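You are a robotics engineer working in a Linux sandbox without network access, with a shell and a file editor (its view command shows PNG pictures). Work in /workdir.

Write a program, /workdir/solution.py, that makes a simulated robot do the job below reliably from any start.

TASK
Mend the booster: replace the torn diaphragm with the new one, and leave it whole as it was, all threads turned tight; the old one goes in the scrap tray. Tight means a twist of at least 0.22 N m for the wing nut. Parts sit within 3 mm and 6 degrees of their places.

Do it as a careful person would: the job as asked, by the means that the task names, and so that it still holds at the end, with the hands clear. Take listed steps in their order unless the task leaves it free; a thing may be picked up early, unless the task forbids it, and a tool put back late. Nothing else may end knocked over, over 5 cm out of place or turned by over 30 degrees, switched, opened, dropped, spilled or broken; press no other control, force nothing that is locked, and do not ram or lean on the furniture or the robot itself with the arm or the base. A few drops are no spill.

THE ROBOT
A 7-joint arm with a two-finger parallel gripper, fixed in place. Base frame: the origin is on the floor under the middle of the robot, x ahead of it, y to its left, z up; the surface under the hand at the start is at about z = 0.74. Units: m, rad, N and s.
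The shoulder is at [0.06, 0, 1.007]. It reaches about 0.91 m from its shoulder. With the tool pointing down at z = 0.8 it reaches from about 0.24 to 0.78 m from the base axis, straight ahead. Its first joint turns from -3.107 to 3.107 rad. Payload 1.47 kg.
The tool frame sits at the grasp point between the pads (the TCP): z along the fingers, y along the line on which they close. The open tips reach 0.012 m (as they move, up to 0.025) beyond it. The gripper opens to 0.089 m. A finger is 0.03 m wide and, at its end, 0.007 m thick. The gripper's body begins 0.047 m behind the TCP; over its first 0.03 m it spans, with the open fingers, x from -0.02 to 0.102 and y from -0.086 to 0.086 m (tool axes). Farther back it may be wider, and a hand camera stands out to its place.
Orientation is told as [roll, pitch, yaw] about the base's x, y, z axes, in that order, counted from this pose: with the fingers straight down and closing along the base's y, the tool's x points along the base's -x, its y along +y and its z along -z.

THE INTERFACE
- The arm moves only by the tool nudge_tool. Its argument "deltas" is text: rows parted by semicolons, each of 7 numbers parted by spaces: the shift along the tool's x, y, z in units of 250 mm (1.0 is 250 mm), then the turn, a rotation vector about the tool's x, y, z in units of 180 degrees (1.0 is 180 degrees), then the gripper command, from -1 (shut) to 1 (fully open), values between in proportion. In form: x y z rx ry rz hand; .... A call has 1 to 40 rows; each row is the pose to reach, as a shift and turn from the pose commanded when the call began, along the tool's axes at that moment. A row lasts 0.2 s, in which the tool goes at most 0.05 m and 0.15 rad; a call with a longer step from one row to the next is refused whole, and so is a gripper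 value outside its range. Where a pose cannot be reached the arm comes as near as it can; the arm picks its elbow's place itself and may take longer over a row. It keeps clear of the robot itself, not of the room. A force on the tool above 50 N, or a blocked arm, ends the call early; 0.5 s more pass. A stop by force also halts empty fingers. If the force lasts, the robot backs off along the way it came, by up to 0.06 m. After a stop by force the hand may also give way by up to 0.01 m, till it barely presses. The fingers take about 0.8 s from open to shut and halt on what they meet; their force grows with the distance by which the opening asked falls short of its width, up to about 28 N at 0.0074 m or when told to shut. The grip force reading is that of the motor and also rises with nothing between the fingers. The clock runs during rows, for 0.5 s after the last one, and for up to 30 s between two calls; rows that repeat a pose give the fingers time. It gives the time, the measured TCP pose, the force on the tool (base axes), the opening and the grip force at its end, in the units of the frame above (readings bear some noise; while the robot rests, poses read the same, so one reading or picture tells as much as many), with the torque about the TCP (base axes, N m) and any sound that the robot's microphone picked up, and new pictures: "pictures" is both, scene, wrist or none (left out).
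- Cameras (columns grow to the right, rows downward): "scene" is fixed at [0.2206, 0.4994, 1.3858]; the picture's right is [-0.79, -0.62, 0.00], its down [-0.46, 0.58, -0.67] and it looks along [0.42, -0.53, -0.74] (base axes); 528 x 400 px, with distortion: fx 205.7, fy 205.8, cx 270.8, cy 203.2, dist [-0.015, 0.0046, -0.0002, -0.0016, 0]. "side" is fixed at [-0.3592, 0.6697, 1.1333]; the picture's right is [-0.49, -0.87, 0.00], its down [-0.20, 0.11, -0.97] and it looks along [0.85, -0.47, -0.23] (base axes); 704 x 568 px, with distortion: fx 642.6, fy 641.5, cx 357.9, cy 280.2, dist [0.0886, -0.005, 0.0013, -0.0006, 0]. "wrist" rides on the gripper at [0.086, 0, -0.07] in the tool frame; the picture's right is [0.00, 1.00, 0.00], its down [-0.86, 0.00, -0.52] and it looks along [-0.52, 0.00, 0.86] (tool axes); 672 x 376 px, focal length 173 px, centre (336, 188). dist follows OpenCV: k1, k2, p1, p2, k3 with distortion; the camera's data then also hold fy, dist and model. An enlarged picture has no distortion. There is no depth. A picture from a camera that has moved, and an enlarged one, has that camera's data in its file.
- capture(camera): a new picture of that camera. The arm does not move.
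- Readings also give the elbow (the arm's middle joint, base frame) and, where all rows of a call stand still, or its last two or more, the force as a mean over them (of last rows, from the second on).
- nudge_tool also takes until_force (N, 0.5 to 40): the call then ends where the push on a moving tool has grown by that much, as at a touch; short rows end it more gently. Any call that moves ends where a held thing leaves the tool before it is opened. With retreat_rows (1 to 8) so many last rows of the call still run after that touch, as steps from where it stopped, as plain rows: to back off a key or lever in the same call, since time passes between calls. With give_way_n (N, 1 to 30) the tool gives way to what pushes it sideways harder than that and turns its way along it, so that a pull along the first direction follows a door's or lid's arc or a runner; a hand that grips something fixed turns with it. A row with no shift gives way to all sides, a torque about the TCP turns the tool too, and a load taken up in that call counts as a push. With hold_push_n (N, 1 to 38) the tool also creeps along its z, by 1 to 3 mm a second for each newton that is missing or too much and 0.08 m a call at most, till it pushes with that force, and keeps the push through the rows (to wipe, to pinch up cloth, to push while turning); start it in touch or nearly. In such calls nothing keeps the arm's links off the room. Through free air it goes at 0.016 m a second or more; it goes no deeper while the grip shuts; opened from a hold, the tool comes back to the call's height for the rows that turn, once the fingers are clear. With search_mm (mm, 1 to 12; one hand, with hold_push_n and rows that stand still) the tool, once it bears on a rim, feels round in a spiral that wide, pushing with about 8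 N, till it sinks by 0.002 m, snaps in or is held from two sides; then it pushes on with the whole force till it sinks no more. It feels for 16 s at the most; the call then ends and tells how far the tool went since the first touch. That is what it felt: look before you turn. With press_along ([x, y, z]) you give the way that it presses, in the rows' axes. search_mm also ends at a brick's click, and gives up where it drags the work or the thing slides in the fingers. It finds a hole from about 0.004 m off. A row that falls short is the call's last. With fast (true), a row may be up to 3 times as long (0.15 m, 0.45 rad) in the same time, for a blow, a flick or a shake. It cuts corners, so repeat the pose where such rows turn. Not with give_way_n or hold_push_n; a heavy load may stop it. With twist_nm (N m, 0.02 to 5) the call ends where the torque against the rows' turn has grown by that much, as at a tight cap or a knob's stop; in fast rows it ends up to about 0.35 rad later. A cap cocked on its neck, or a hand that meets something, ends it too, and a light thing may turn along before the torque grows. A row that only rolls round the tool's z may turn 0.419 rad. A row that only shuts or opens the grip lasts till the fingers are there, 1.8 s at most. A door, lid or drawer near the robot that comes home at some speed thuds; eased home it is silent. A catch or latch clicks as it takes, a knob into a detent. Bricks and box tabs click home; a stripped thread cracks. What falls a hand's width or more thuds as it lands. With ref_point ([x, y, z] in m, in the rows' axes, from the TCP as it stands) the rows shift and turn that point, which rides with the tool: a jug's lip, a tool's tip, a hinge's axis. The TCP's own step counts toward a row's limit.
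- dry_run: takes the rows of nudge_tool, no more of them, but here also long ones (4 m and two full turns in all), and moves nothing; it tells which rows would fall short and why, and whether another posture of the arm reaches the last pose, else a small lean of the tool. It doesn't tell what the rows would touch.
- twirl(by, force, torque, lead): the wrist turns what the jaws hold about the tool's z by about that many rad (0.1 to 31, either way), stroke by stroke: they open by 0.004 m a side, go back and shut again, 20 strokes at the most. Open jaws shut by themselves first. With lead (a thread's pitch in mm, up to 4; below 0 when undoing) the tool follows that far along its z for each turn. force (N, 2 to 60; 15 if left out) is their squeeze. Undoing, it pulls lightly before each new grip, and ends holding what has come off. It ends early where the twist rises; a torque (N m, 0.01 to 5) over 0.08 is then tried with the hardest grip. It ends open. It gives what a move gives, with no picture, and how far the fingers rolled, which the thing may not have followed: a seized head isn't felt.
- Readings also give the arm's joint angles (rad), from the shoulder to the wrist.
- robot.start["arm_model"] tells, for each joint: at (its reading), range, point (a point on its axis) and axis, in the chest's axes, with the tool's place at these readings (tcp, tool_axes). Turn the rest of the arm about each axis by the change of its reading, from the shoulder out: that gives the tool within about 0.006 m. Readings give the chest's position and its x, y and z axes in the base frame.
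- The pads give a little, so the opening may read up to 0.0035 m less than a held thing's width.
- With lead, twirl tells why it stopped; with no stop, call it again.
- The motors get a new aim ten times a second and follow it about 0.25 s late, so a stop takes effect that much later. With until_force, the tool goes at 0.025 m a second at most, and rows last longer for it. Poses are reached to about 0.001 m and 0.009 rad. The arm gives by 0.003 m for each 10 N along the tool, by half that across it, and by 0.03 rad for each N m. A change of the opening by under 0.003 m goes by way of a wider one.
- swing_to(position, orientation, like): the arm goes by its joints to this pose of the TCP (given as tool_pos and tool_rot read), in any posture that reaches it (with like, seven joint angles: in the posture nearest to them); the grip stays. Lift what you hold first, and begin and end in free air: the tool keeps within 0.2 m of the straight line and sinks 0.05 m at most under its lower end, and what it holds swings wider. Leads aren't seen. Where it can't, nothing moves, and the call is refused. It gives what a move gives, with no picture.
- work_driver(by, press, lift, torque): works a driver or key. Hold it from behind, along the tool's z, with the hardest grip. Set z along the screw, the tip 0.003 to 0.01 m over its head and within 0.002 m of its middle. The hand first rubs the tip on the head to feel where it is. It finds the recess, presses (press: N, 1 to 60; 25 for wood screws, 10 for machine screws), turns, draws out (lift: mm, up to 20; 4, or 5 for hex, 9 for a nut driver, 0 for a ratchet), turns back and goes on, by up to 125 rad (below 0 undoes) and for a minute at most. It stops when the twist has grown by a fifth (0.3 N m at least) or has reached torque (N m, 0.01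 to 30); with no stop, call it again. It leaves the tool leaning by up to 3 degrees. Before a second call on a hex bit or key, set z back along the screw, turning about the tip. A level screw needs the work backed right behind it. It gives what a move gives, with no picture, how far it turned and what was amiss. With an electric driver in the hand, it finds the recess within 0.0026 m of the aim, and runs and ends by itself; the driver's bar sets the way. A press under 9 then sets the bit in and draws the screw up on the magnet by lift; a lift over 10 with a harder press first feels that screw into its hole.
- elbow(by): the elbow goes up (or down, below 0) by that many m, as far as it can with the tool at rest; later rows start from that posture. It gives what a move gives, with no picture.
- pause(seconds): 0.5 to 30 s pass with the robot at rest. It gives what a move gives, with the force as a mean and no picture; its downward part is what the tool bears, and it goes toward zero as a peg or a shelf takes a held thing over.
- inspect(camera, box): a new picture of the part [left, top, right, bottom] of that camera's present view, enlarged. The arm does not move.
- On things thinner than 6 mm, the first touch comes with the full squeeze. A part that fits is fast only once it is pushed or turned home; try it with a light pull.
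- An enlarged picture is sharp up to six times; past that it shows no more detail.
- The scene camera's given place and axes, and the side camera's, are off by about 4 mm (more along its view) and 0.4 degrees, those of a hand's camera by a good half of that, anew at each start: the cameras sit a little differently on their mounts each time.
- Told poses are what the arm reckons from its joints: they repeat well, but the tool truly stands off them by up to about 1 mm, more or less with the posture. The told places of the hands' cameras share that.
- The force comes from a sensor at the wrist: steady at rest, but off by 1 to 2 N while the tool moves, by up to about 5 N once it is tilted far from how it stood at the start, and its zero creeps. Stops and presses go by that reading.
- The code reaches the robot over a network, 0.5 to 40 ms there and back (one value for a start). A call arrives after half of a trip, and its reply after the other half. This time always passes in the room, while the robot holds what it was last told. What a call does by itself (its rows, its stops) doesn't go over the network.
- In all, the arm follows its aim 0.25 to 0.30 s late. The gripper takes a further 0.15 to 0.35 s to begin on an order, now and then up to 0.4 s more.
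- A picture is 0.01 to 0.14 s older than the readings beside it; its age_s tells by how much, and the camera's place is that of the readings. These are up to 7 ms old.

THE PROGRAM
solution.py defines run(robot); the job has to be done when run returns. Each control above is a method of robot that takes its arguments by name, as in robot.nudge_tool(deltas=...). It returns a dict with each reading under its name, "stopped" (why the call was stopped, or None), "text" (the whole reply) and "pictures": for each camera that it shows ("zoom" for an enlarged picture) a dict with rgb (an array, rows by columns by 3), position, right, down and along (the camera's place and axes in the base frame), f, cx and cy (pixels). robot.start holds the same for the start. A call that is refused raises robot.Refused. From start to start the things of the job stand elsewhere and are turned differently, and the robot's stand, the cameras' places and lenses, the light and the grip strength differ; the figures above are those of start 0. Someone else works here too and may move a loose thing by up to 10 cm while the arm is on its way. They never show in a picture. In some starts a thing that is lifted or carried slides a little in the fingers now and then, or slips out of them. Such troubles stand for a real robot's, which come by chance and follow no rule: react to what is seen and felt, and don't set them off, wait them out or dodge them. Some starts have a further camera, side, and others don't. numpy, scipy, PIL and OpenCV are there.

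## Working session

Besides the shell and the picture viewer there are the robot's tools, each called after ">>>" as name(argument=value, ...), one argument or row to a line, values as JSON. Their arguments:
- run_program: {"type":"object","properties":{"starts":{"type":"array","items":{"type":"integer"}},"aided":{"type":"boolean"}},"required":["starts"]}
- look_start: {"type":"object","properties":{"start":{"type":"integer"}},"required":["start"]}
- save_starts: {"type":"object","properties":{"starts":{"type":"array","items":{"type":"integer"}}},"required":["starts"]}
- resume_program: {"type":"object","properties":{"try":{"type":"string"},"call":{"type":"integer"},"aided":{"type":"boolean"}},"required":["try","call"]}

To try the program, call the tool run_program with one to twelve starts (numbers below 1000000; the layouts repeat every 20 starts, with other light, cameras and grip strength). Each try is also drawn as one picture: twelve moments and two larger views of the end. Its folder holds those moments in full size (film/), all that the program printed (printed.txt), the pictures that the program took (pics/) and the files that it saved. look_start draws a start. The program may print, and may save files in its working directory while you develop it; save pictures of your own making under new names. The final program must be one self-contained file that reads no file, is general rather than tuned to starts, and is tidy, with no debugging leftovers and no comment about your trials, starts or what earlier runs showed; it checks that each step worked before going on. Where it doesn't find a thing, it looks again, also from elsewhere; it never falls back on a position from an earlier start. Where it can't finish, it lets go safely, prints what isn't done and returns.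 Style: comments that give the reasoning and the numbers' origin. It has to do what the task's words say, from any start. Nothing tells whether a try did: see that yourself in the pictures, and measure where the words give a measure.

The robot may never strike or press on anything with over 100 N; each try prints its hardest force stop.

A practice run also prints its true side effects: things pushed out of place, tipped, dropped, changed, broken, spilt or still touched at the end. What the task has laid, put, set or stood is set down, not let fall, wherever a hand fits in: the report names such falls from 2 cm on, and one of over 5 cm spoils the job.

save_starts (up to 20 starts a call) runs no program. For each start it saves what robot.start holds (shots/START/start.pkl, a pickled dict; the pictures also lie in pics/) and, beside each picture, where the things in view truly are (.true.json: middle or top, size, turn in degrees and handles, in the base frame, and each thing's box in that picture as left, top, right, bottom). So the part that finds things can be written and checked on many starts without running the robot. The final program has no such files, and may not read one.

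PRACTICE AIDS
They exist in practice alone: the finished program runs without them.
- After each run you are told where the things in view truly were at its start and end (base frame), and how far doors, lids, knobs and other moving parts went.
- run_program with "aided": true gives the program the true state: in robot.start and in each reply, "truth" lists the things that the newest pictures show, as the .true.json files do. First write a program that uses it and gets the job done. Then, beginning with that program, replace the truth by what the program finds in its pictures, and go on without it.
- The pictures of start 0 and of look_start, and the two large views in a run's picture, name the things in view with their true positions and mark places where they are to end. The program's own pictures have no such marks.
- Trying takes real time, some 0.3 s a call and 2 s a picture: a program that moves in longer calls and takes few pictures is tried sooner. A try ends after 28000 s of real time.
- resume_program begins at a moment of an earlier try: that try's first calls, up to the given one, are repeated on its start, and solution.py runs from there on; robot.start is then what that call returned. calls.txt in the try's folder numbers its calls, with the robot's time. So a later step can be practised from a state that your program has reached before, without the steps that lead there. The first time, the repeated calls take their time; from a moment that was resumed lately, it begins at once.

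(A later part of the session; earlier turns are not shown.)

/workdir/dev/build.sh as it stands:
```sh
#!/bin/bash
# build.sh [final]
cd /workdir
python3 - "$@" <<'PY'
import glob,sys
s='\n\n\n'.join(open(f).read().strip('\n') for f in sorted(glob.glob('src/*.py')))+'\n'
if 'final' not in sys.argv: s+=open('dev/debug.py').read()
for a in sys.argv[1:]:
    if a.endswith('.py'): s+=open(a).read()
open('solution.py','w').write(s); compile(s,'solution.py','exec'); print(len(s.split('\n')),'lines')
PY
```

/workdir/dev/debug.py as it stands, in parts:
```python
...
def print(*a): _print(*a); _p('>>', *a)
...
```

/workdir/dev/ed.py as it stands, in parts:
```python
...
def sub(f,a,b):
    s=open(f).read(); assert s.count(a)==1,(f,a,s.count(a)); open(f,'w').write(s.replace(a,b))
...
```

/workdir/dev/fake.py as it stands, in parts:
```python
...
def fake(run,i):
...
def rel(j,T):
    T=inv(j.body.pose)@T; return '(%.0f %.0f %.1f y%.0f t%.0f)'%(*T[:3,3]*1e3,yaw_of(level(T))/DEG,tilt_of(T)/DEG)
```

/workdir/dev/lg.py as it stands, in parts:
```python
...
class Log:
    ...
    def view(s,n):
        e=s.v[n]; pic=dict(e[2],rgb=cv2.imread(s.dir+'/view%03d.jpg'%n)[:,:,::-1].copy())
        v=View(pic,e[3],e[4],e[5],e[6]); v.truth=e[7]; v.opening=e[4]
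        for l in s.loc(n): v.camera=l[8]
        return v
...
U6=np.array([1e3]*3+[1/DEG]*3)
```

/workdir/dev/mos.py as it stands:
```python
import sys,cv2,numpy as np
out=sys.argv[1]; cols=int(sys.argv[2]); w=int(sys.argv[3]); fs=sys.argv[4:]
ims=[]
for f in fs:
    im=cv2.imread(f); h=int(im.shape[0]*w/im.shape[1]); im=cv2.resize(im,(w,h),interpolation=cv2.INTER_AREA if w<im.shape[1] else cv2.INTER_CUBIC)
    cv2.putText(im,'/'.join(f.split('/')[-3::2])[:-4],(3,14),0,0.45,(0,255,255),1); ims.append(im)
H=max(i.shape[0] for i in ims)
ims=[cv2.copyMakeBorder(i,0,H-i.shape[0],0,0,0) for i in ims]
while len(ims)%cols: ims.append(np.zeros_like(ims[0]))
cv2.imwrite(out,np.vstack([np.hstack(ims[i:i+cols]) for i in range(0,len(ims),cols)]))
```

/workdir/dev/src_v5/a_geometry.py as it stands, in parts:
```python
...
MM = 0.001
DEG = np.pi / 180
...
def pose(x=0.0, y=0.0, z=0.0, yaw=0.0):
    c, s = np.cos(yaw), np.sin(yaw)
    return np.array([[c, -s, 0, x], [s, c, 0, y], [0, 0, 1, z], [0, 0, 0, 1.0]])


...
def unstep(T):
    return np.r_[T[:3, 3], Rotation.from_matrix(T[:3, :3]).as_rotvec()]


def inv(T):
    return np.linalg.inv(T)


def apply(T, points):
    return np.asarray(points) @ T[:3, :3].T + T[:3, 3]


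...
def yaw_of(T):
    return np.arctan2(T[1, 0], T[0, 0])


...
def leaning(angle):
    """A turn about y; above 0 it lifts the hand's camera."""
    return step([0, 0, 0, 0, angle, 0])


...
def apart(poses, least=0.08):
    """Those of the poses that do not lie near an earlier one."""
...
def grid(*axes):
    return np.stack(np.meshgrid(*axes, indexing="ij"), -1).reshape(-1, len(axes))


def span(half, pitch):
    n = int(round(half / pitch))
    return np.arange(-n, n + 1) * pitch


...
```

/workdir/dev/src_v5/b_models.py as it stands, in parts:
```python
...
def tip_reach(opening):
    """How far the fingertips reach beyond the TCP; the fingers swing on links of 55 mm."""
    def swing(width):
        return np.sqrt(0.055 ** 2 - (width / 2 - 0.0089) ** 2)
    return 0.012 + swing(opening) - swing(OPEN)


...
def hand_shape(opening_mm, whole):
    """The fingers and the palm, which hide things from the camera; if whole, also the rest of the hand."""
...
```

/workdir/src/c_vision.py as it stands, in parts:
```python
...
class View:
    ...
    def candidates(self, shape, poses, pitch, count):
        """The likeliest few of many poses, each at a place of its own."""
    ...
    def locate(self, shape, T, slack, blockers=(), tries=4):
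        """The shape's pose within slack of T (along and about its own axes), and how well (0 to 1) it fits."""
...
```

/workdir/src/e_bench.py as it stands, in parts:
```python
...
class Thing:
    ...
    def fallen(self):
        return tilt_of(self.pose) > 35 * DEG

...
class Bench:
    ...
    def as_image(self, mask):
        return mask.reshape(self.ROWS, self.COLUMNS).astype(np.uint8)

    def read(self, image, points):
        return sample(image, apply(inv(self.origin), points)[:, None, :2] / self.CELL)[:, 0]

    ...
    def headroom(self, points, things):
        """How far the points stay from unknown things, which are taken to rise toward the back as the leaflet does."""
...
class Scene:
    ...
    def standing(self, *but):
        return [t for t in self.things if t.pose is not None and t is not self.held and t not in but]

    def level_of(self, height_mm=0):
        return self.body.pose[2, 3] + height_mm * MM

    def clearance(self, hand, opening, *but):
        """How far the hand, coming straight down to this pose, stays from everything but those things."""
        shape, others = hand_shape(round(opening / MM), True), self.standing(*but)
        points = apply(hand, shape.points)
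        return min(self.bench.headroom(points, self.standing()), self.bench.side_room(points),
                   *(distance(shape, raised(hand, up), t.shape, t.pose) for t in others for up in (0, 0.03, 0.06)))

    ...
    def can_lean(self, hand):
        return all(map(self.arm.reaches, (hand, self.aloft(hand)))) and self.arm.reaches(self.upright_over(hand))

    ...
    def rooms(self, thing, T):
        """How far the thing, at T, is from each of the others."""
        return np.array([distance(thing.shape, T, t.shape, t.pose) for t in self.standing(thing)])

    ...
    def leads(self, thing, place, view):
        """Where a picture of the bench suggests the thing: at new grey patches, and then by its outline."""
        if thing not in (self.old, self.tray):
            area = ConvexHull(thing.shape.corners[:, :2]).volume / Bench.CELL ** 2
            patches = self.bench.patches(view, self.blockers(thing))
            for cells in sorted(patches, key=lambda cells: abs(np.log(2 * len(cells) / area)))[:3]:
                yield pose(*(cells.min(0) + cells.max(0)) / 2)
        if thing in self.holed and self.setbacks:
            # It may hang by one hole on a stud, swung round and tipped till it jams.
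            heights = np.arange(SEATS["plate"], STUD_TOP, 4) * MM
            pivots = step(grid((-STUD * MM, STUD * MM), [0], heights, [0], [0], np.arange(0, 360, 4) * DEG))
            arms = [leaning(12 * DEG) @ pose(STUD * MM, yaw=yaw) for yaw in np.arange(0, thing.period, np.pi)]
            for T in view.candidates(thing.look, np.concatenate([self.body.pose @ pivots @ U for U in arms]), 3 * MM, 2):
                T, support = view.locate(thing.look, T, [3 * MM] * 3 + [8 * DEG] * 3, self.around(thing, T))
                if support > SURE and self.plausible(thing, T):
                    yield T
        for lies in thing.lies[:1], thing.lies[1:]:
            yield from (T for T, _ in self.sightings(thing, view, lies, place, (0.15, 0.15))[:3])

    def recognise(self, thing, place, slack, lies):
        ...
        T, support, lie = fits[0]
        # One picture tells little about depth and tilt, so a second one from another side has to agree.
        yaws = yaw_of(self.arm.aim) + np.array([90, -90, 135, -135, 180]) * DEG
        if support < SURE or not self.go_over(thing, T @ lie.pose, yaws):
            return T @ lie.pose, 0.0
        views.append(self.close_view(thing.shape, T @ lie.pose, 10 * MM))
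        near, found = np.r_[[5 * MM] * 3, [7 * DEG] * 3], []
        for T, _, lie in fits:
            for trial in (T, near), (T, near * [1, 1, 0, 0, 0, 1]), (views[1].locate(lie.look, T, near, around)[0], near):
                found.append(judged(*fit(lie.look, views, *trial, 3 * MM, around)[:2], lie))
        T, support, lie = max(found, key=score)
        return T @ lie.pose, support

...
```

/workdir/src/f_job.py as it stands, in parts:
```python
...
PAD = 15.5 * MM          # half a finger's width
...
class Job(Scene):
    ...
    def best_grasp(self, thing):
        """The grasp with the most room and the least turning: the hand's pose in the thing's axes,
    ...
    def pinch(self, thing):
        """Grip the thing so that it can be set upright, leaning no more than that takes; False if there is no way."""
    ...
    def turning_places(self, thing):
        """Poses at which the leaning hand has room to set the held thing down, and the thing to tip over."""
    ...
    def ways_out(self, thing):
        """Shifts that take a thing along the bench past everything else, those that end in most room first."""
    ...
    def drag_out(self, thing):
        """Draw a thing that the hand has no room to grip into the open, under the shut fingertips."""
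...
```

```bash
cd /workdir && cat dev/fake.py dev/ed.py dev/slips.py /tmp/plan.py dev/sl.py; cat dev/debug.py
```

```text
exec(open('/workdir/dev/lg.py').read())
def fake(run,i):
    d=sorted(glob.glob('/workdir/runs/%s*'%run),key=len)[0]; R=pickle.load(open(d+'/state%02d.pkl'%i,'rb'))
    class Rb: start=dict(R['start'],pictures={'wrist':dict(R['picture'],rgb=np.full((376,672,3),100,'u1'))})
    j=Job(Rb); j.__dict__.update(R['job']); j.arm.__dict__.update(R['arm'])
    for t,dd in zip(j.things,R['things']): t.__dict__.update({k:v for k,v in dd.items() if k in('pose','seat')})
    j.bench=Bench(j.body.pose,j.arm.shoulder); j.bench.__dict__.update({k:v.astype(getattr(j.bench,k).dtype) for k,v in R['bench'].items()})
    j.bench.top=cv2.morphologyEx(np.pad(j.bench.as_image(j.bench.bare),14), cv2.MORPH_CLOSE, np.ones((27, 27)))[14:-14,14:-14].ravel() > 0
    j.bench.wood=R.get('wood')
    if j.bench.wood is None:
        g=Log(run); k=[k for k,e in g.v.items() if e[2]['f']<180 and 1<k<12][-1]; v=g.view(k); b=j.bench; seen=v.free_sight(b.cells,j.blockers())&b.near
        b.wood=np.median(np.diff(np.log(sample(v.smooth,v.project(b.cells[seen])[:,None])[:,0]+5),axis=1),axis=0).sum()
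    return j
def rel(j,T):
    T=inv(j.body.pose)@T; return '(%.0f %.0f %.1f y%.0f t%.0f)'%(*T[:3,3]*1e3,yaw_of(level(T))/DEG,tilt_of(T)/DEG)
import re
def sub(f,a,b):
    s=open(f).read(); assert s.count(a)==1,(f,a,s.count(a)); open(f,'w').write(s.replace(a,b))
def between(f,a,b,new):
    s=open(f).read(); assert s.count(a)==1,(f,a,s.count(a)); i=s.index(a); j=s.index(b,i+len(a)); open(f,'w').write(s[:i]+new+s[j:])
A,B,C,D,E,F=['/workdir/src/'+n for n in ('a_geometry.py','b_models.py','c_vision.py','d_arm.py','e_bench.py','f_job.py')]

# practice: open the fingers at a random moment of a carry, within the real job
_H = dict(t0=None, done=set(), rng=None, name=None)
_send = Arm.send
def _send2(a, rows, **o):
    j = _S['job']
    if _S['t'] > _H.get('cap', 1e9): _H['cap'] = 1e9; j.setbacks = 9; raise Trouble('out of time')
    if _H['t0'] is not None and a.load and j.held and not o:
        k = int(max(_H['t0'] - _S['t'], 0) / 0.2)
        if k < len(rows) - 1 and a.pose[2, 3] > 0:
            _H['t0'] = None; w = a.load + 0.014; a.load = None
            rows = rows[:k] + [(T, w) for T, _ in (rows[k:] + rows[-1:] * 3)[:3]]
            _send(a, rows); _p('#### DROP', j.held.name, 'from', _rel(a.pose)); _H['cap'] = _S['t'] + 420
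            raise Trouble('practice drop')
    return _send(a, rows, **o)
Arm.send = _send2
_lift = Job.lift
def _lift2(j, thing):
    if _H['rng'] is None: _H['rng'] = np.random.default_rng(int(abs(_S['start']['tool_pos'][1]) * 1e6) + SEED)
    _H['t0'] = None
    if _H['name'] not in _H['done'] and not j.setbacks:
        _H['done'].add(_H['name'])
        if _H['rng'].uniform() < CHANCE.get(thing.name.split()[-1], 0.5): _H['t0'] = _S['t'] + _H['rng'].uniform(1.5, 5.5)
    _lift(j, thing)
Job.lift = _lift2
_steps5 = Job.steps
def _st5(self):
    def named(n, f):
        def g():
            _H['name'] = n
            if _S.get('lost', 0) >= 1 or self.setbacks > 4: self.setbacks = 9; raise Trouble('given up')
            try: f()
            except Trouble as e:
                _S['lost'] = _S.get('lost', 0) + ('nowhere' in str(e)); raise
            _S['lost'] = 0; _H['t0'] = None; _H['cap'] = 1e9
            if self.setbacks: _p('#### OK')
        return g
    return [(n, named(n, f)) for n, f in _steps5(self)][:LAST - _S.get('first', 0)]
Job.steps = _st5

SEED = 2
CHANCE = dict(nut=0.1, bar=0.7, head=0.55, plate=0.7, diaphragm=0.8)
LAST = 11
# sl.py RUN : outcome of each practice drop
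import re,sys,glob
for d in sorted(glob.glob('/workdir/runs/%s*'%sys.argv[1])):
    txt=open(d+'/log.txt').read(); r=d.split('_')[-1]
    for part in txt.split('#### DROP ')[1:]:
        head=part.split('\n')[0]; part=part.split('== step')[0]
        tr=[]
        for t in re.findall(r'recognise.* truth (.+)',part):
            t=re.sub(r'\s+',' ',t).replace('.','').replace('[ ','[')
            if t not in tr: tr.append(t)
        acts=re.findall(r'c\d+ +(pinch|turn_over|drag_out|park)',part); v=re.findall(r'locate v(\d+)',part)
        why=[x.split(': ',1)[1] for x in re.findall(r'Could not.*',part)][1:]
        print(r,re.sub(r' y.*','',head),'v%s-%s'%(v[0],v[-1]) if v else '','|',' > '.join(tr[:3]),'|',''.join({'pinch':'f','turn_over':'T','drag_out':'D','park':'p'}[a] for a in acts),'OK' if '#### OK' in part else 'FAIL',why or '')


# ======== development logging ========
import pickle, time, sys
np.set_printoptions(suppress=True, precision=2, linewidth=200)
_S = {'t': 0, 'n': 0, 'calls': 0, 'job': None, 'truth': None, 'depth': 0}
_print = print
_F = open('log.txt', 'w')
def _p(*a): _print('%6.1f c%-3d' % (_S['t'], _S['calls']) + '  ' * _S['depth'], *a, file=_F, flush=True)
def print(*a): _print(*a); _p('>>', *a)
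def _rel(T):
    j = _S['job']
    if j is not None and j.body.pose is not None: T = inv(j.body.pose) @ T
    return '(%.1f %.1f %.1f y%.1f t%.1f)' % (*T[:3, 3] * 1e3, yaw_of(level(T)) / DEG, tilt_of(T) / DEG)
_names = {id(v): k for k, v in list(globals().items()) if isinstance(v, Shape)}
_seen_from = Shape.seen_from
def _sf(self, T):
    m = _seen_from(self, T); m.base = (self, T); return m
Shape.seen_from = _sf
def _base(shape, T):
    if hasattr(shape, 'base'): return _names[id(shape.base[0])], T @ shape.base[1]
    return _names[id(shape)], T
_vinit = View.__init__
def _vi(self, picture, hand, opening, mount, white):
    _vinit(self, picture, hand, opening, mount, white); _S['n'] += 1; self.n = _S['n']
    cv2.imwrite('view%03d.jpg' % self.n, picture['rgb'][:, :, ::-1], [cv2.IMWRITE_JPEG_QUALITY, 97])
    _log.append(('view', self.n, dict(f=picture['f'], cx=picture['cx'], cy=picture['cy']), hand, opening, mount, white, _S['truth']))
View.__init__ = _vi
_log = []
_locate = View.locate
def _lo(self, shape, T, slack, blockers=(), **k):
    R, q = _locate(self, shape, T, slack, blockers, **k); name, U = _base(shape, R)
    _log.append(('locate', self.n, name, _base(shape, T)[1], U, q, slack, [(_names[id(s)], B) for s, B in blockers], self.camera))
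    if self.f > 200 or q > 0.5: _p('  locate v%d %s %s q%.2f moved %s' % (self.n, name, _rel(U), q, unstep(inv(T) @ R) * ([1e3] * 3 + [1 / DEG] * 3)))
    return R, q
View.locate = _lo
def _wrap(cls, name, after=None):
    f = getattr(cls, name)
    def g(self, *a, **k):
        tag = ' '.join(x.name if isinstance(x, Thing) else _rel(x) if getattr(x, 'shape', 0) == (4, 4) else '%.4f' % x if isinstance(x, float) else '' for x in a)
        if after is None: _p(name, tag)
        _S['depth'] += 1
        try: r = f(self, *a, **k)
        finally: _S['depth'] -= 1
        if after: _p(name, tag, '->', r if isinstance(r, (bool, np.bool_, float)) else '', after(self, r))
        return r
    setattr(cls, name, g)
def _side(a): return apply(inv(pose(*a.shoulder, a.bearing(a.pose))), a.elbow)[1]
def _st(a, r): return '%s F%s Tz%.2f w%.1f j7 %.2f el %.2f' % (_rel(a.pose), a.force.round(1), a.twist, a.opening * 1e3, a.wrist, _side(a))
_re = Arm.raise_elbow
def _re2(a):
    s, T = _side(a), a.pose; _re(a)
    if abs(s) > 0.09: _p('elbow %.2f -> %.2f' % (s, _side(a)), 'tool moved', unstep(inv(T) @ a.pose) * 1e3)
Arm.raise_elbow = _re2
for _n in 'take_off pick_up park scrap put_on screw_on tighten unscrew find pinch turn_over drag_out let_go insert stand_clear survey set_down'.split(): _wrap(Job, _n)
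for _n in 'touch_down glide feel_in settle slide'.split(): _wrap(Arm, _n, _st)
for _n in 'shut_on holds_to_thread turn_nut'.split(): _wrap(Job, _n, lambda j, r: _st(j.arm, r))
def _trel(j, thing):
    nm = {'new diaphragm': 'diaphragm'}.get(thing.name, 'wing nut' if 'nut' in thing.name else thing.name)
    return ' truth ' + ' '.join('%s t%s' % ((apply(inv(j.body.pose), t['centre']) * 1e3).round(), t.get('tilt')) for t in _S['truth'] or [] if t['name'] == nm and 'centre' in t)
_rec = Job.recognise
def _rec2(j, thing, *a): _S['thing'] = thing; return _rec(j, thing, *a)
Job.recognise = _rec2
_wrap(Job, 'recognise', lambda j, r: _rel(r[0]) + ' mid%s q%.2f' % ((apply(inv(j.body.pose) @ r[0], [0, 0, _S['thing'].shape.corners[:, 2].max() / 2]) * 1e3).round(), r[1]) + _trel(j, _S['thing']))
_pa = Bench.patches
def _pa2(b, view, blockers):
    r = _pa(b, view, blockers); _p('patches v%d' % view.n, [(len(c), (apply(inv(_S['job'].body.pose), c.mean(0))[:2] * 1e3).round().tolist()) for c in r]); return r
Bench.patches = _pa2
_wrap(Job, 'mean_twist', lambda j, r: '')
_wrap(Job, 'check_hold', lambda j, r: str(unstep(j.in_hand) * ([1e3] * 3 + [1 / DEG] * 3)) + _tr(j.held))
_wrap(Job, 'calibrate', lambda j, r: 'pump %s mount %s' % (unstep(j.body.pose) * ([1e3] * 3 + [1 / DEG] * 3), unstep(inv(_S['mount0']) @ j.mount) * 1e3))
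_wrap(Job, 'best_grasp', lambda j, r: r and str(unstep(r[0]) * ([1e3] * 3 + [1 / DEG] * 3)) + ' w%.0f %s' % (r[1] * 1e3, r[2]))
def _tr(thing):
    if not _S['truth']: return ''
    nm = {'new diaphragm': 'diaphragm'}.get(thing.name, 'wing nut' if 'nut' in thing.name else thing.name)
    return ' truth ' + ' '.join('%s y%s t%s' % (t.get('centre'), t['yaw'], t.get('tilt')) for t in _S['truth'] if t['name'] == nm)
class _Robot:
    def __init__(s, r): s.r = r; s.start = _S['start']; s.Refused = r.Refused
    def __getattr__(s, name):
        def call(**k):
            _S['calls'] += 1; rep = getattr(s.r, name)(**k); _S['t'] = rep.get('time', _S['t'])
            if rep.get('truth'): _S['truth'] = rep['truth']
            extra = [l for l in rep['text'].split('\n') if l.split(':')[0] not in ('time', 'tool_pos', 'tool_rot', 'force', 'mean force', 'wrist_torque', 'opening', 'finger_force', 'joint angles', 'elbow', 'chest position', 'chest axes', "joints allow a turn about the tool's z of")]
            extra = [l for l in extra if "row's line" not in l and 'stops so far' not in l and name == 'nudge_tool']
            if extra: _p('  !!', extra)
            return rep
        return call
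_jinit = Scene.__init__
def _ji(self, robot):
    _jinit(self, robot); _S['job'] = self; _S['mount0'] = self.mount
Scene.__init__ = _ji
def _state(j):
    return dict(calls=_S['calls'], n=_S['n'], start={k: v for k, v in _S['start'].items() if k not in ('pictures', 'truth')},
        picture={k: v for k, v in j.picture.items() if k != 'rgb'},
        job={k: getattr(j, k) for k in ('mount', 'white')}, wood=j.bench and j.bench.wood, arm={k: v for k, v in j.arm.__dict__.items() if k != 'robot'},
        things=[{k: v for k, v in t.__dict__.items() if k not in ('shape', 'look', 'lies', 'handles')} for t in j.things],
        bench=None if j.bench is None else {k: getattr(j.bench, k).astype('f2' if k in ('looks', 'oddness') else bool) for k in ('bare', 'taken', 'top', 'looks', 'oddness')})
_steps = Job.steps
def _st2(self):
    def wrapped(i, f):
        def g():
            if i not in _S.setdefault('dumped', set()) and not self.held:
                _S['dumped'].add(i); pickle.dump(_state(self), open('state%02d.pkl' % i, 'wb')); _p('== step', i)
            return f()
        return g
    return [(n, wrapped(i, f)) for i, (n, f) in enumerate(_steps(self))][_S.get('first', 0):]
Job.steps = _st2
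_run = run
def run(robot):
    t0 = time.process_time(); _S.setdefault('start', robot.start)
    try: _run(_Robot(robot))
    finally:
        j = _S['job']; pickle.dump(_log, open('log.pkl', 'wb')); print('cpu %.0f' % (time.process_time() - t0))
        if j.bench: cv2.imwrite('bench.png', j.bench.as_image(j.bench.bare)[::-1] * 255 + j.bench.as_image(j.bench.taken)[::-1] * 100)
```

```bash
cd /workdir && export OMP_NUM_THREADS=1 && python3 - <<'EOF'
exec(open('dev/ed.py').read())
sub(E,"""            for T in view.candidates(thing.look, np.concatenate([self.body.pose @ pivots @ U for U in arms]), 3 * MM, 2):
""","""            hanging = np.concatenate([self.body.pose @ pivots @ U for U in arms])
            for T in view.candidates(thing.look, hanging, 3 * MM, 2):
""")
sub(E,"""            for trial in (T, near), (T, near * [1, 1, 0, 0, 0, 1]), (views[1].locate(lie.look, T, near, around)[0], near):
""","""            second = views[1].locate(lie.look, T, near, around)[0]
            for trial in (T, near), (T, near * [1, 1, 0, 0, 0, 1]), (second, near):
""")
EOF
awk 'length>120{print FILENAME": "FNR}' src/*.py; dev/build.sh; cat dev/lg.py; python3 dev/sl.py 029
```

```text
2012 lines
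exec(open('/workdir/dev/env.py').read())
class Log:
    def __init__(s,run):
        s.dir=sorted(glob.glob('/workdir/runs/%s*'%run),key=len)[0]; s.L=pickle.load(open(s.dir+'/log.pkl','rb'))
        s.v={e[1]:e for e in s.L if e[0]=='view'}
    def view(s,n):
        e=s.v[n]; pic=dict(e[2],rgb=cv2.imread(s.dir+'/view%03d.jpg'%n)[:,:,::-1].copy())
        v=View(pic,e[3],e[4],e[5],e[6]); v.truth=e[7]; v.opening=e[4]
        for l in s.loc(n): v.camera=l[8]
        return v
    def loc(s,n): return [e for e in s.L if e[0]=='locate' and e[1]==n]
    def blockers(s,e): return [(globals()[n],T) for n,T in e[7]]
U6=np.array([1e3]*3+[1/DEG]*3)
start10 clamp bar from (-33.2 -3.5 209.1 v20-32 | [-190 -231 -735] t180 |  FAIL ['the clamp bar is nowhere to be seen', 'given up']
start11 clamp bar from (-39.9 -15.7 209.8 v20-44 | [26 -96 5] t0 |  FAIL ['the clamp bar is nowhere to be seen', 'given up']
start12 clamp bar from (0.8 -0.1 211.4 v20-23 |  | p OK 
start12 pump head from (53.5 -39.7 231.2 v27-36 | [128 -17 16] t0 | p OK 
start12 new diaphragm from (0.3 0.1 196.9 v51-69 | [119 -191 9] t0 |  OK 
start12 valve plate from (-164.1 15.3 149.8 v72-81 | [-182 3 7] t0 |  FAIL ['the fingers met something beside the valve plate', 'the fingers met something beside the valve plate', 'the fingers met something beside the valve plate', 'the fingers met something beside the valve plate', 'given up']
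start13 clamp bar from (-39.9 0.4 209.7 v20-30 | [5 55 11] t7 | DDDD FAIL ['the hand has no room to take the clamp bar', 'the hand has no room to take the clamp bar', 'the hand has no room to take the clamp bar', 'the hand has no room to take the clamp bar', 'given up']
start14 clamp bar from (-20.2 -7.7 209.4 v20-34 | [387 -260 -735] t180 |  FAIL ['the clamp bar is nowhere to be seen', 'given up']
start15 first wing nut from (-42.0 -25.5 210.5 v11-35 | [-11 -63 7] t90 [35 0 157] t0 |  FAIL ['the first wing nut is nowhere to be seen', 'given up']
start16 second wing nut from (51.8 -67.0 209.6 v15-23 | [-61 -99 11] t0 [110 -127 11] t0 | p OK 
start16 clamp bar from (-40.7 9.9 209.6 v27-36 | [-182 120 5] t0 | DDDD FAIL ['the hand has no room to take the clamp bar', 'the hand has no room to take the clamp bar', 'the hand has no room to take the clamp bar', 'the hand has no room to take the clamp bar', 'given up']
start17 clamp bar from (-40.2 0.0 210.0 v20-29 | [-23 150 5] t180 | p OK 
start17 pump head from (0.1 -0.9 230.7 v33-40 | [1 1 120] t0 | p OK 
start17 valve plate from (-0.4 -0.2 206.9 v44-82 | [-0 1 97] t0 |  FAIL ['the valve plate is nowhere to be seen', 'given up']
start8 clamp bar from (30.8 -24.6 209.2 v20-29 | [60 -186 6] t180 | p OK 
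start8 pump head from (0.5 0.7 233.0 v33-36 |  | p OK 
start8 new diaphragm from (4.5 -99.9 213.4 v50-60 | [7 -167 10] t180 > [-29 -147 10] t0 | T OK 
start8 pump head from (-79.2 -39.4 231.2 v69-87 | [-96 -33 20] t7 |  FAIL ['the pump head is nowhere to be seen', 'given up']
start9 clamp bar from (-12.7 -12.8 209.3 v20-47 | [17 -30 133] t13 |  FAIL ['the clamp bar is nowhere to be seen', 'given up']
```

```bash
cd /workdir && for s in 13 16; do echo == $s; grep -n -A40 "#### DROP clamp" runs/029_start$s/log.txt | grep -v "  locate" | cut -c1-220 | head -30; done
```

```text
== 13
100: 319.1 c134     #### DROP clamp bar from (-39.9 0.4 209.7 y-0.1 t0.1)
101- 319.1 c134 >> Could not take off the clamp bar: practice drop
102- 319.1 c134 let_go 
103- 321.6 c136 take_off clamp bar
104- 321.6 c136   find clamp bar
110- 324.3 c140     recognise clamp bar (-40.1 0.3 0.0 y90.2 t0.0)   ->  (-46.3 3.5 16.9 y-33.9 t96.5) mid[-49.  -1.  16.] q0.00 truth [ 5. 55. 11.] t7
115- 341.1 c142     recognise clamp bar (0.0 0.0 136.0 y-0.0 t0.0)   ->  (-9.6 10.2 139.5 y3.0 t1.6) mid[-10.  10. 144.] q0.00 truth [ 5. 55. 11.] t7
118- 356.1 c144     recognise clamp bar (0.0 0.0 144.0 y-0.0 t0.0)   ->  (-12.2 9.0 139.0 y4.0 t18.8) mid[-11.   9. 144.] q0.00 truth [ 5. 55. 11.] t7
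121- 366.7 c146     recognise clamp bar (0.0 0.0 164.0 y-0.0 t0.0)   ->  (-13.9 9.9 150.6 y2.8 t19.7) mid[-12.  10. 155.] q0.00 truth [ 5. 55. 11.] t7
122- 380.3 c148     patches v25 [(1, [-3.0, 33.0]), (38, [7.0, 57.0])]
128- 403.9 c153     recognise clamp bar (6.0 54.0 0.0 y90.2 t0.0)   ->  (4.3 54.4 6.9 y166.4 t6.3) mid[ 4. 55. 12.] q0.84 truth [ 5. 55. 11.] t7
129- 403.9 c153   best_grasp clamp bar ->  None
130- 403.9 c153   drag_out clamp bar
131- 403.9 c153 >> Could not take off the clamp bar: the hand has no room to take the clamp bar
132- 403.9 c153 let_go 
133- 409.8 c154 take_off clamp bar
134- 409.8 c154   find clamp bar
136- 413.0 c156   best_grasp clamp bar ->  None
137- 413.0 c156   drag_out clamp bar
138- 413.0 c156 >> Could not take off the clamp bar: the hand has no room to take the clamp bar
139- 413.0 c156 let_go 
140- 415.5 c157 take_off clamp bar
== 16
142: 361.9 c153     #### DROP clamp bar from (-40.7 9.9 209.6 y0.1 t0.2)
143- 361.9 c153 >> Could not take off the clamp bar: practice drop
144- 361.9 c153 let_go 
145- 364.5 c155 take_off clamp bar
146- 364.5 c155   find clamp bar
151- 367.6 c159     recognise clamp bar (-40.2 10.0 0.0 y90.3 t0.0)   ->  (-31.8 8.2 19.9 y-56.3 t106.2) mid[-36.   5.  19.] q0.00 truth [-182.  120.    5.] t0
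156- 378.2 c161     recognise clamp bar (0.0 -0.0 136.0 y0.0 t0.0)   ->  (-12.8 6.1 149.3 y2.4 t89.8) mid[-13.   1. 149.] q0.00 truth [-182.  120.    5.] t0
159- 393.7 c163     recognise clamp bar (0.0 -0.0 144.0 y0.0 t0.0)   ->  (-10.3 10.0 148.5 y5.8 t12.5) mid[-11.   9. 153.] q0.00 truth [-182.  120.    5.] t0
162- 405.0 c165     recognise clamp bar (0.0 -0.0 164.0 y0.0 t0.0)   ->  (-2.5 7.0 151.1 y0.5 t10.6) mid[ -2.   7. 156.] q0.00 truth [-182.  120.    5.] t0
163- 418.5 c167     patches v32 [(30, [-170.0, 123.0])]
165- 421.7 c169     recognise clamp bar (-171.0 123.0 0.0 y90.3 t0.0)   ->  (-181.6 119.9 0.0 y-174.8 t0.0) mid[-182.  120.    5.] q0.81 truth [-182.  120.    5.] t0
166- 421.7 c169   best_grasp clamp bar ->  None
167- 421.7 c169   drag_out clamp bar
168- 421.7 c169 >> Could not take off the clamp bar: the hand has no room to take the clamp bar
169- 421.7 c169 let_go 
170- 422.9 c170 take_off clamp bar
171- 422.9 c170   find clamp bar
173- 423.9 c172   best_grasp clamp bar ->  None
174- 423.9 c172   drag_out clamp bar
175- 423.9 c172 >> Could not take off the clamp bar: the hand has no room to take the clamp bar
176- 423.9 c172 let_go 
177- 425.1 c173 take_off clamp bar
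178- 425.1 c173   find clamp bar
180- 426.0 c175   best_grasp clamp bar ->  None
181- 426.0 c175   drag_out clamp bar
182- 426.0 c175 >> Could not take off the clamp bar: the hand has no room to take the clamp bar
```

```bash
cd /workdir && export OMP_NUM_THREADS=1 && cat dev/env.py && cat > /tmp/t1.py <<'EOF'
exec(open('/workdir/dev/fake.py').read())
import time
class Stop(Exception): pass
def plan(j,thing):
    t0=time.time()
    g=None if thing.fallen() else j.best_grasp(thing)
    print(' best_grasp',g and (unstep(g[0])*U6,g[1],g[2]),'%.1fs'%(time.time()-t0))
    def lo(hand,opening=None): print('   lean_over',rel(j,hand),opening); j._h=hand; j._o=opening; raise Stop
    j.lean_over=lo
    t0=time.time()
    try: print(' pinch ->',j.pinch(thing),'%.1fs'%(time.time()-t0))
    except Stop:
        print(' pinch ok %.1fs'%(time.time()-t0)); t0=time.time()
        j.held=thing; j.in_hand=inv(j._h)@thing.pose; j.arm.load=j._o-0.012
        print('   places',[rel(j,h) for h in itertools.islice(apart(j.turning_places(thing)),3)],'%.1fs'%(time.time()-t0)); j.held=None
    t0=time.time()
    try: j.drag_out(thing)
    except Stop: print(' drag ok %.1fs'%(time.time()-t0))
    except Trouble as e: print(' drag',e,'%.1fs'%(time.time()-t0))
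if __name__=='__main__':
  for run,v in (('029_start13',None),('029_start16',None)):
    j=fake(run,3); g=Log(run)
    e=[e for e in g.L if e[0]=='locate' and e[2]=='BAR'][-1]
    j.bar.pose=e[4]; j.setbacks=1; print(run,rel(j,j.bar.pose),j.bar.pose[:3,3],'shoulder',apply(inv(j.body.pose),j.arm.shoulder))
    plan(j,j.bar)
EOF
python3 /tmp/t1.py
```

```text
import sys,json,glob,os,pickle,time
for _f in sorted(glob.glob('/workdir/src/*.py')): exec(compile(open(_f).read(),_f,'exec'))
np.set_printoptions(suppress=True,precision=4,linewidth=200)
def load(f):
    p={k:(np.array(v) if isinstance(v,list) else v) for k,v in json.load(open(f[:-4]+'.json')).items()}; p['rgb']=cv2.imread(f)[:,:,::-1].copy(); return p
def draw(view,items,scale=1.0,gain=None,text=None):
    im=view.smooth[:,:,::-1]; gain=gain or min(3,200/np.percentile(im,95)); im=cv2.resize(np.clip(im*gain,0,255).astype('u1'),None,fx=scale,fy=scale,interpolation=cv2.INTER_CUBIC)
    for it in items:
        shape,T=it[:2]; sh=view.outline(shape,T,it[2] if len(it)>2 else ())
        for p in view.project(apply(T,shape.points[sh])):
            q=(p+0.5)*scale-0.5; cv2.circle(im,(int(q[0]*16),int(q[1]*16)),12,(0,255,0),-1,cv2.LINE_AA,4)
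    if text: cv2.putText(im,text,(4,16),0,0.55,(0,255,255),1,cv2.LINE_AA)
    return im
def sheet(ims,cols,out='/workdir/v/a.png',w=None):
    if w: ims=[cv2.resize(i,(w,int(i.shape[0]*w/i.shape[1])),interpolation=cv2.INTER_AREA) for i in ims]
    H=max(i.shape[0] for i in ims); W=max(i.shape[1] for i in ims)
    ims=[cv2.copyMakeBorder(i,0,H-i.shape[0],0,W-i.shape[1],0) for i in ims]
    while len(ims)%cols: ims.append(np.zeros_like(ims[0]))
    cv2.imwrite(out,np.vstack([np.hstack(ims[i:i+cols]) for i in range(0,len(ims),cols)]))
CAM0=FLIP@np.array([[0, -0.8561, -0.5168, 0.0857], [1, 0, 0, 0], [0, -0.5168, 0.8561, -0.0705], [0, 0, 0, 1]])
def campose(p):
    T=np.eye(4); T[:3,:3]=Rotation.from_matrix(np.c_[p['right'],p['down'],p['along']]).as_matrix(); T[:3,3]=p['position']; return T
def oldview(f,M=np.eye(4),opening=0.0888,off=(0.0002,0.001,0)):
    p=load(f); T=campose(p); T[:3,3]-=off
    return View(p,T@inv(CAM0),opening,CAM0@M,np.array([1.05,1,0.97]))
def shot(s):
    st=pickle.load(open('/workdir/shots/%d/start.pkl'%s,'rb')); th={}
    for f in glob.glob('/workdir/shots/%d/pics/*.true.json'%s):
        for t in json.load(open(f))['things']: th[t['name']]=t
    return st,th
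def tpose(t,dz=0):
    c=t.get('centre') or t['top']; return pose(c[0],c[1],0.74,t['yaw']*DEG)
029_start13 (5 54 6.9 y-14 t6) [ 0.719  -0.0055  0.7468] shoulder [ 0.0014 -0.6051  0.2671]
 best_grasp None 1.0s
 pinch -> False 6.3s
 drag the hand has no room to take the clamp bar 0.2s
029_start16 (-181 122 0.0 y5 t0) [0.738  0.3798 0.7398] shoulder [ 0.2033 -0.554   0.2673]
 best_grasp None 0.0s
 pinch -> False 0.0s
   lean_over (-162 128 37.5 y-90 t15) 0.0
 drag ok 0.4s
```

```bash
cd /workdir && export OMP_NUM_THREADS=1 && cat > /tmp/t2.py <<'EOF'
__name__='x'
exec(open('/tmp/t1.py').read())
run='029_start13'
j=fake(run,3); g=Log(run)
e=[e for e in g.L if e[0]=='locate' and e[2]=='BAR'][-1]
thing=j.bar; thing.pose=e[4]; j.setbacks=1
print([t.name for t in j.standing(thing)], j.rooms(thing,thing.pose))
w=j.ways_out(thing); print([ (inv(j.body.pose)[:3,:3]@s*1e3).round() for s in w])
points = apply(thing.pose, thing.shape.points)
print(points[:,2].min()-j.level_of())
top = points[points[:, 2] > points[:, 2].max() - 4 * MM]
for shift in w[:2]:
    spot = np.r_[(0.6 * top.mean(0) + 0.4 * top[(top @ shift).argmax()])[:2], top[:, 2].max()]
    for lean, yaw in grid((0, -15, 15, -30, 30), span(180, 90)[1:]) * DEG:
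        start = pose(*spot, yaw_of(j.body.pose) + yaw) @ leaning(lean)
        start = start @ pose(-PAD * np.sign(lean), 0, tip_reach(0))
        sh=hand_shape(0,True); pts=apply(start,sh.points)
        print(rel(j,start),round(lean/DEG),j.can_lean(start),'%.3f'%j.clearance(start,0,thing),'head %.3f'%j.bench.headroom(pts,j.standing()))
cv2.imwrite('v/a.png',cv2.resize(j.bench.as_image(j.bench.bare)[::-1] * 255 + j.bench.as_image(j.bench.taken)[::-1] * 100,None,fx=4,fy=4,interpolation=0))
EOF
python3 /tmp/t2.py; ls runs/029_start13/film | head -20
```

```text
['pump', 'scrap tray', 'torn diaphragm', 'new diaphragm', 'valve plate', 'pump head', 'first wing nut', 'second wing nut'] [0.0004 0.1107 0.0486 0.0312 0.0648 0.0778 0.1018 0.0966]
[]
0.0043944447791769425
00_0s.png
01_24s.png
02_54s.png
03_74s.png
04_102s.png
05_122s.png
06_158s.png
07_186s.png
08_240s.png
09_289s.png
10_367s.png
11_421s.png
```

```bash
cd /workdir && export OMP_NUM_THREADS=1 && python3 - <<'EOF'
import cv2
a=cv2.resize(cv2.imread('v/a.png'),(604,444)); b=cv2.imread('runs/029_start13/film/11_421s.png'); c=cv2.imread('runs/029_start13/view025.jpg')
cv2.imwrite('/tmp/a.png',a)
EOF
python3 dev/mos.py v/b.png 2 700 /tmp/a.png runs/029_start13/film/11_421s.png runs/029_start13/view025.jpg runs/029_start13/view026.jpg
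```

```text
(no output)
```

View /workdir/v/b.png

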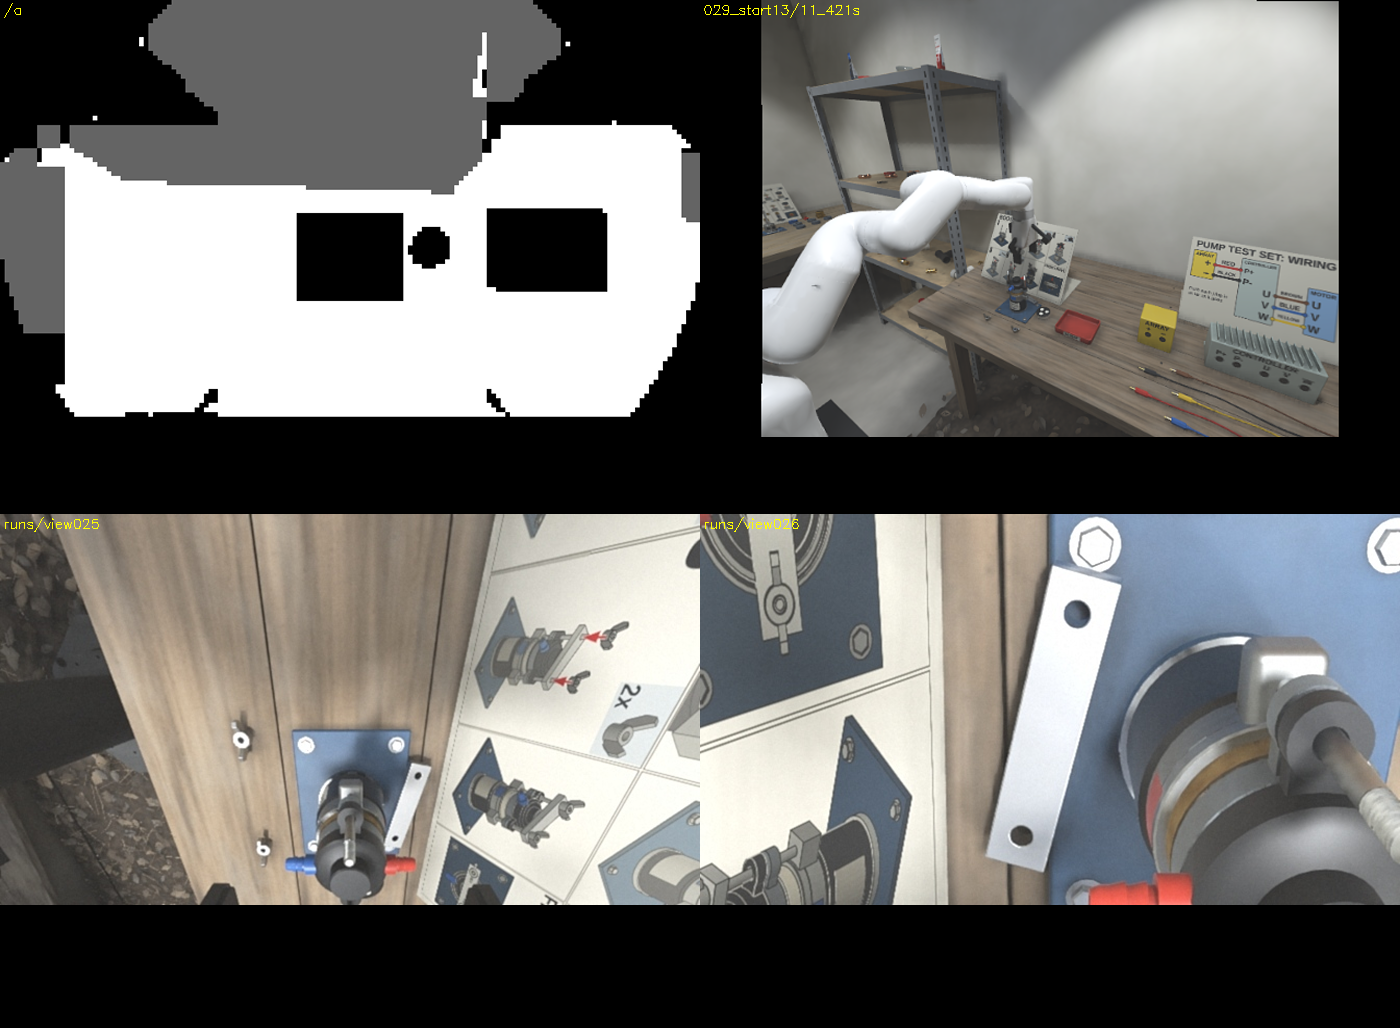

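```bash
cd /workdir
dev/build.sh /tmp/plan.py dev/slips.py
```

```text
2055 lines
```

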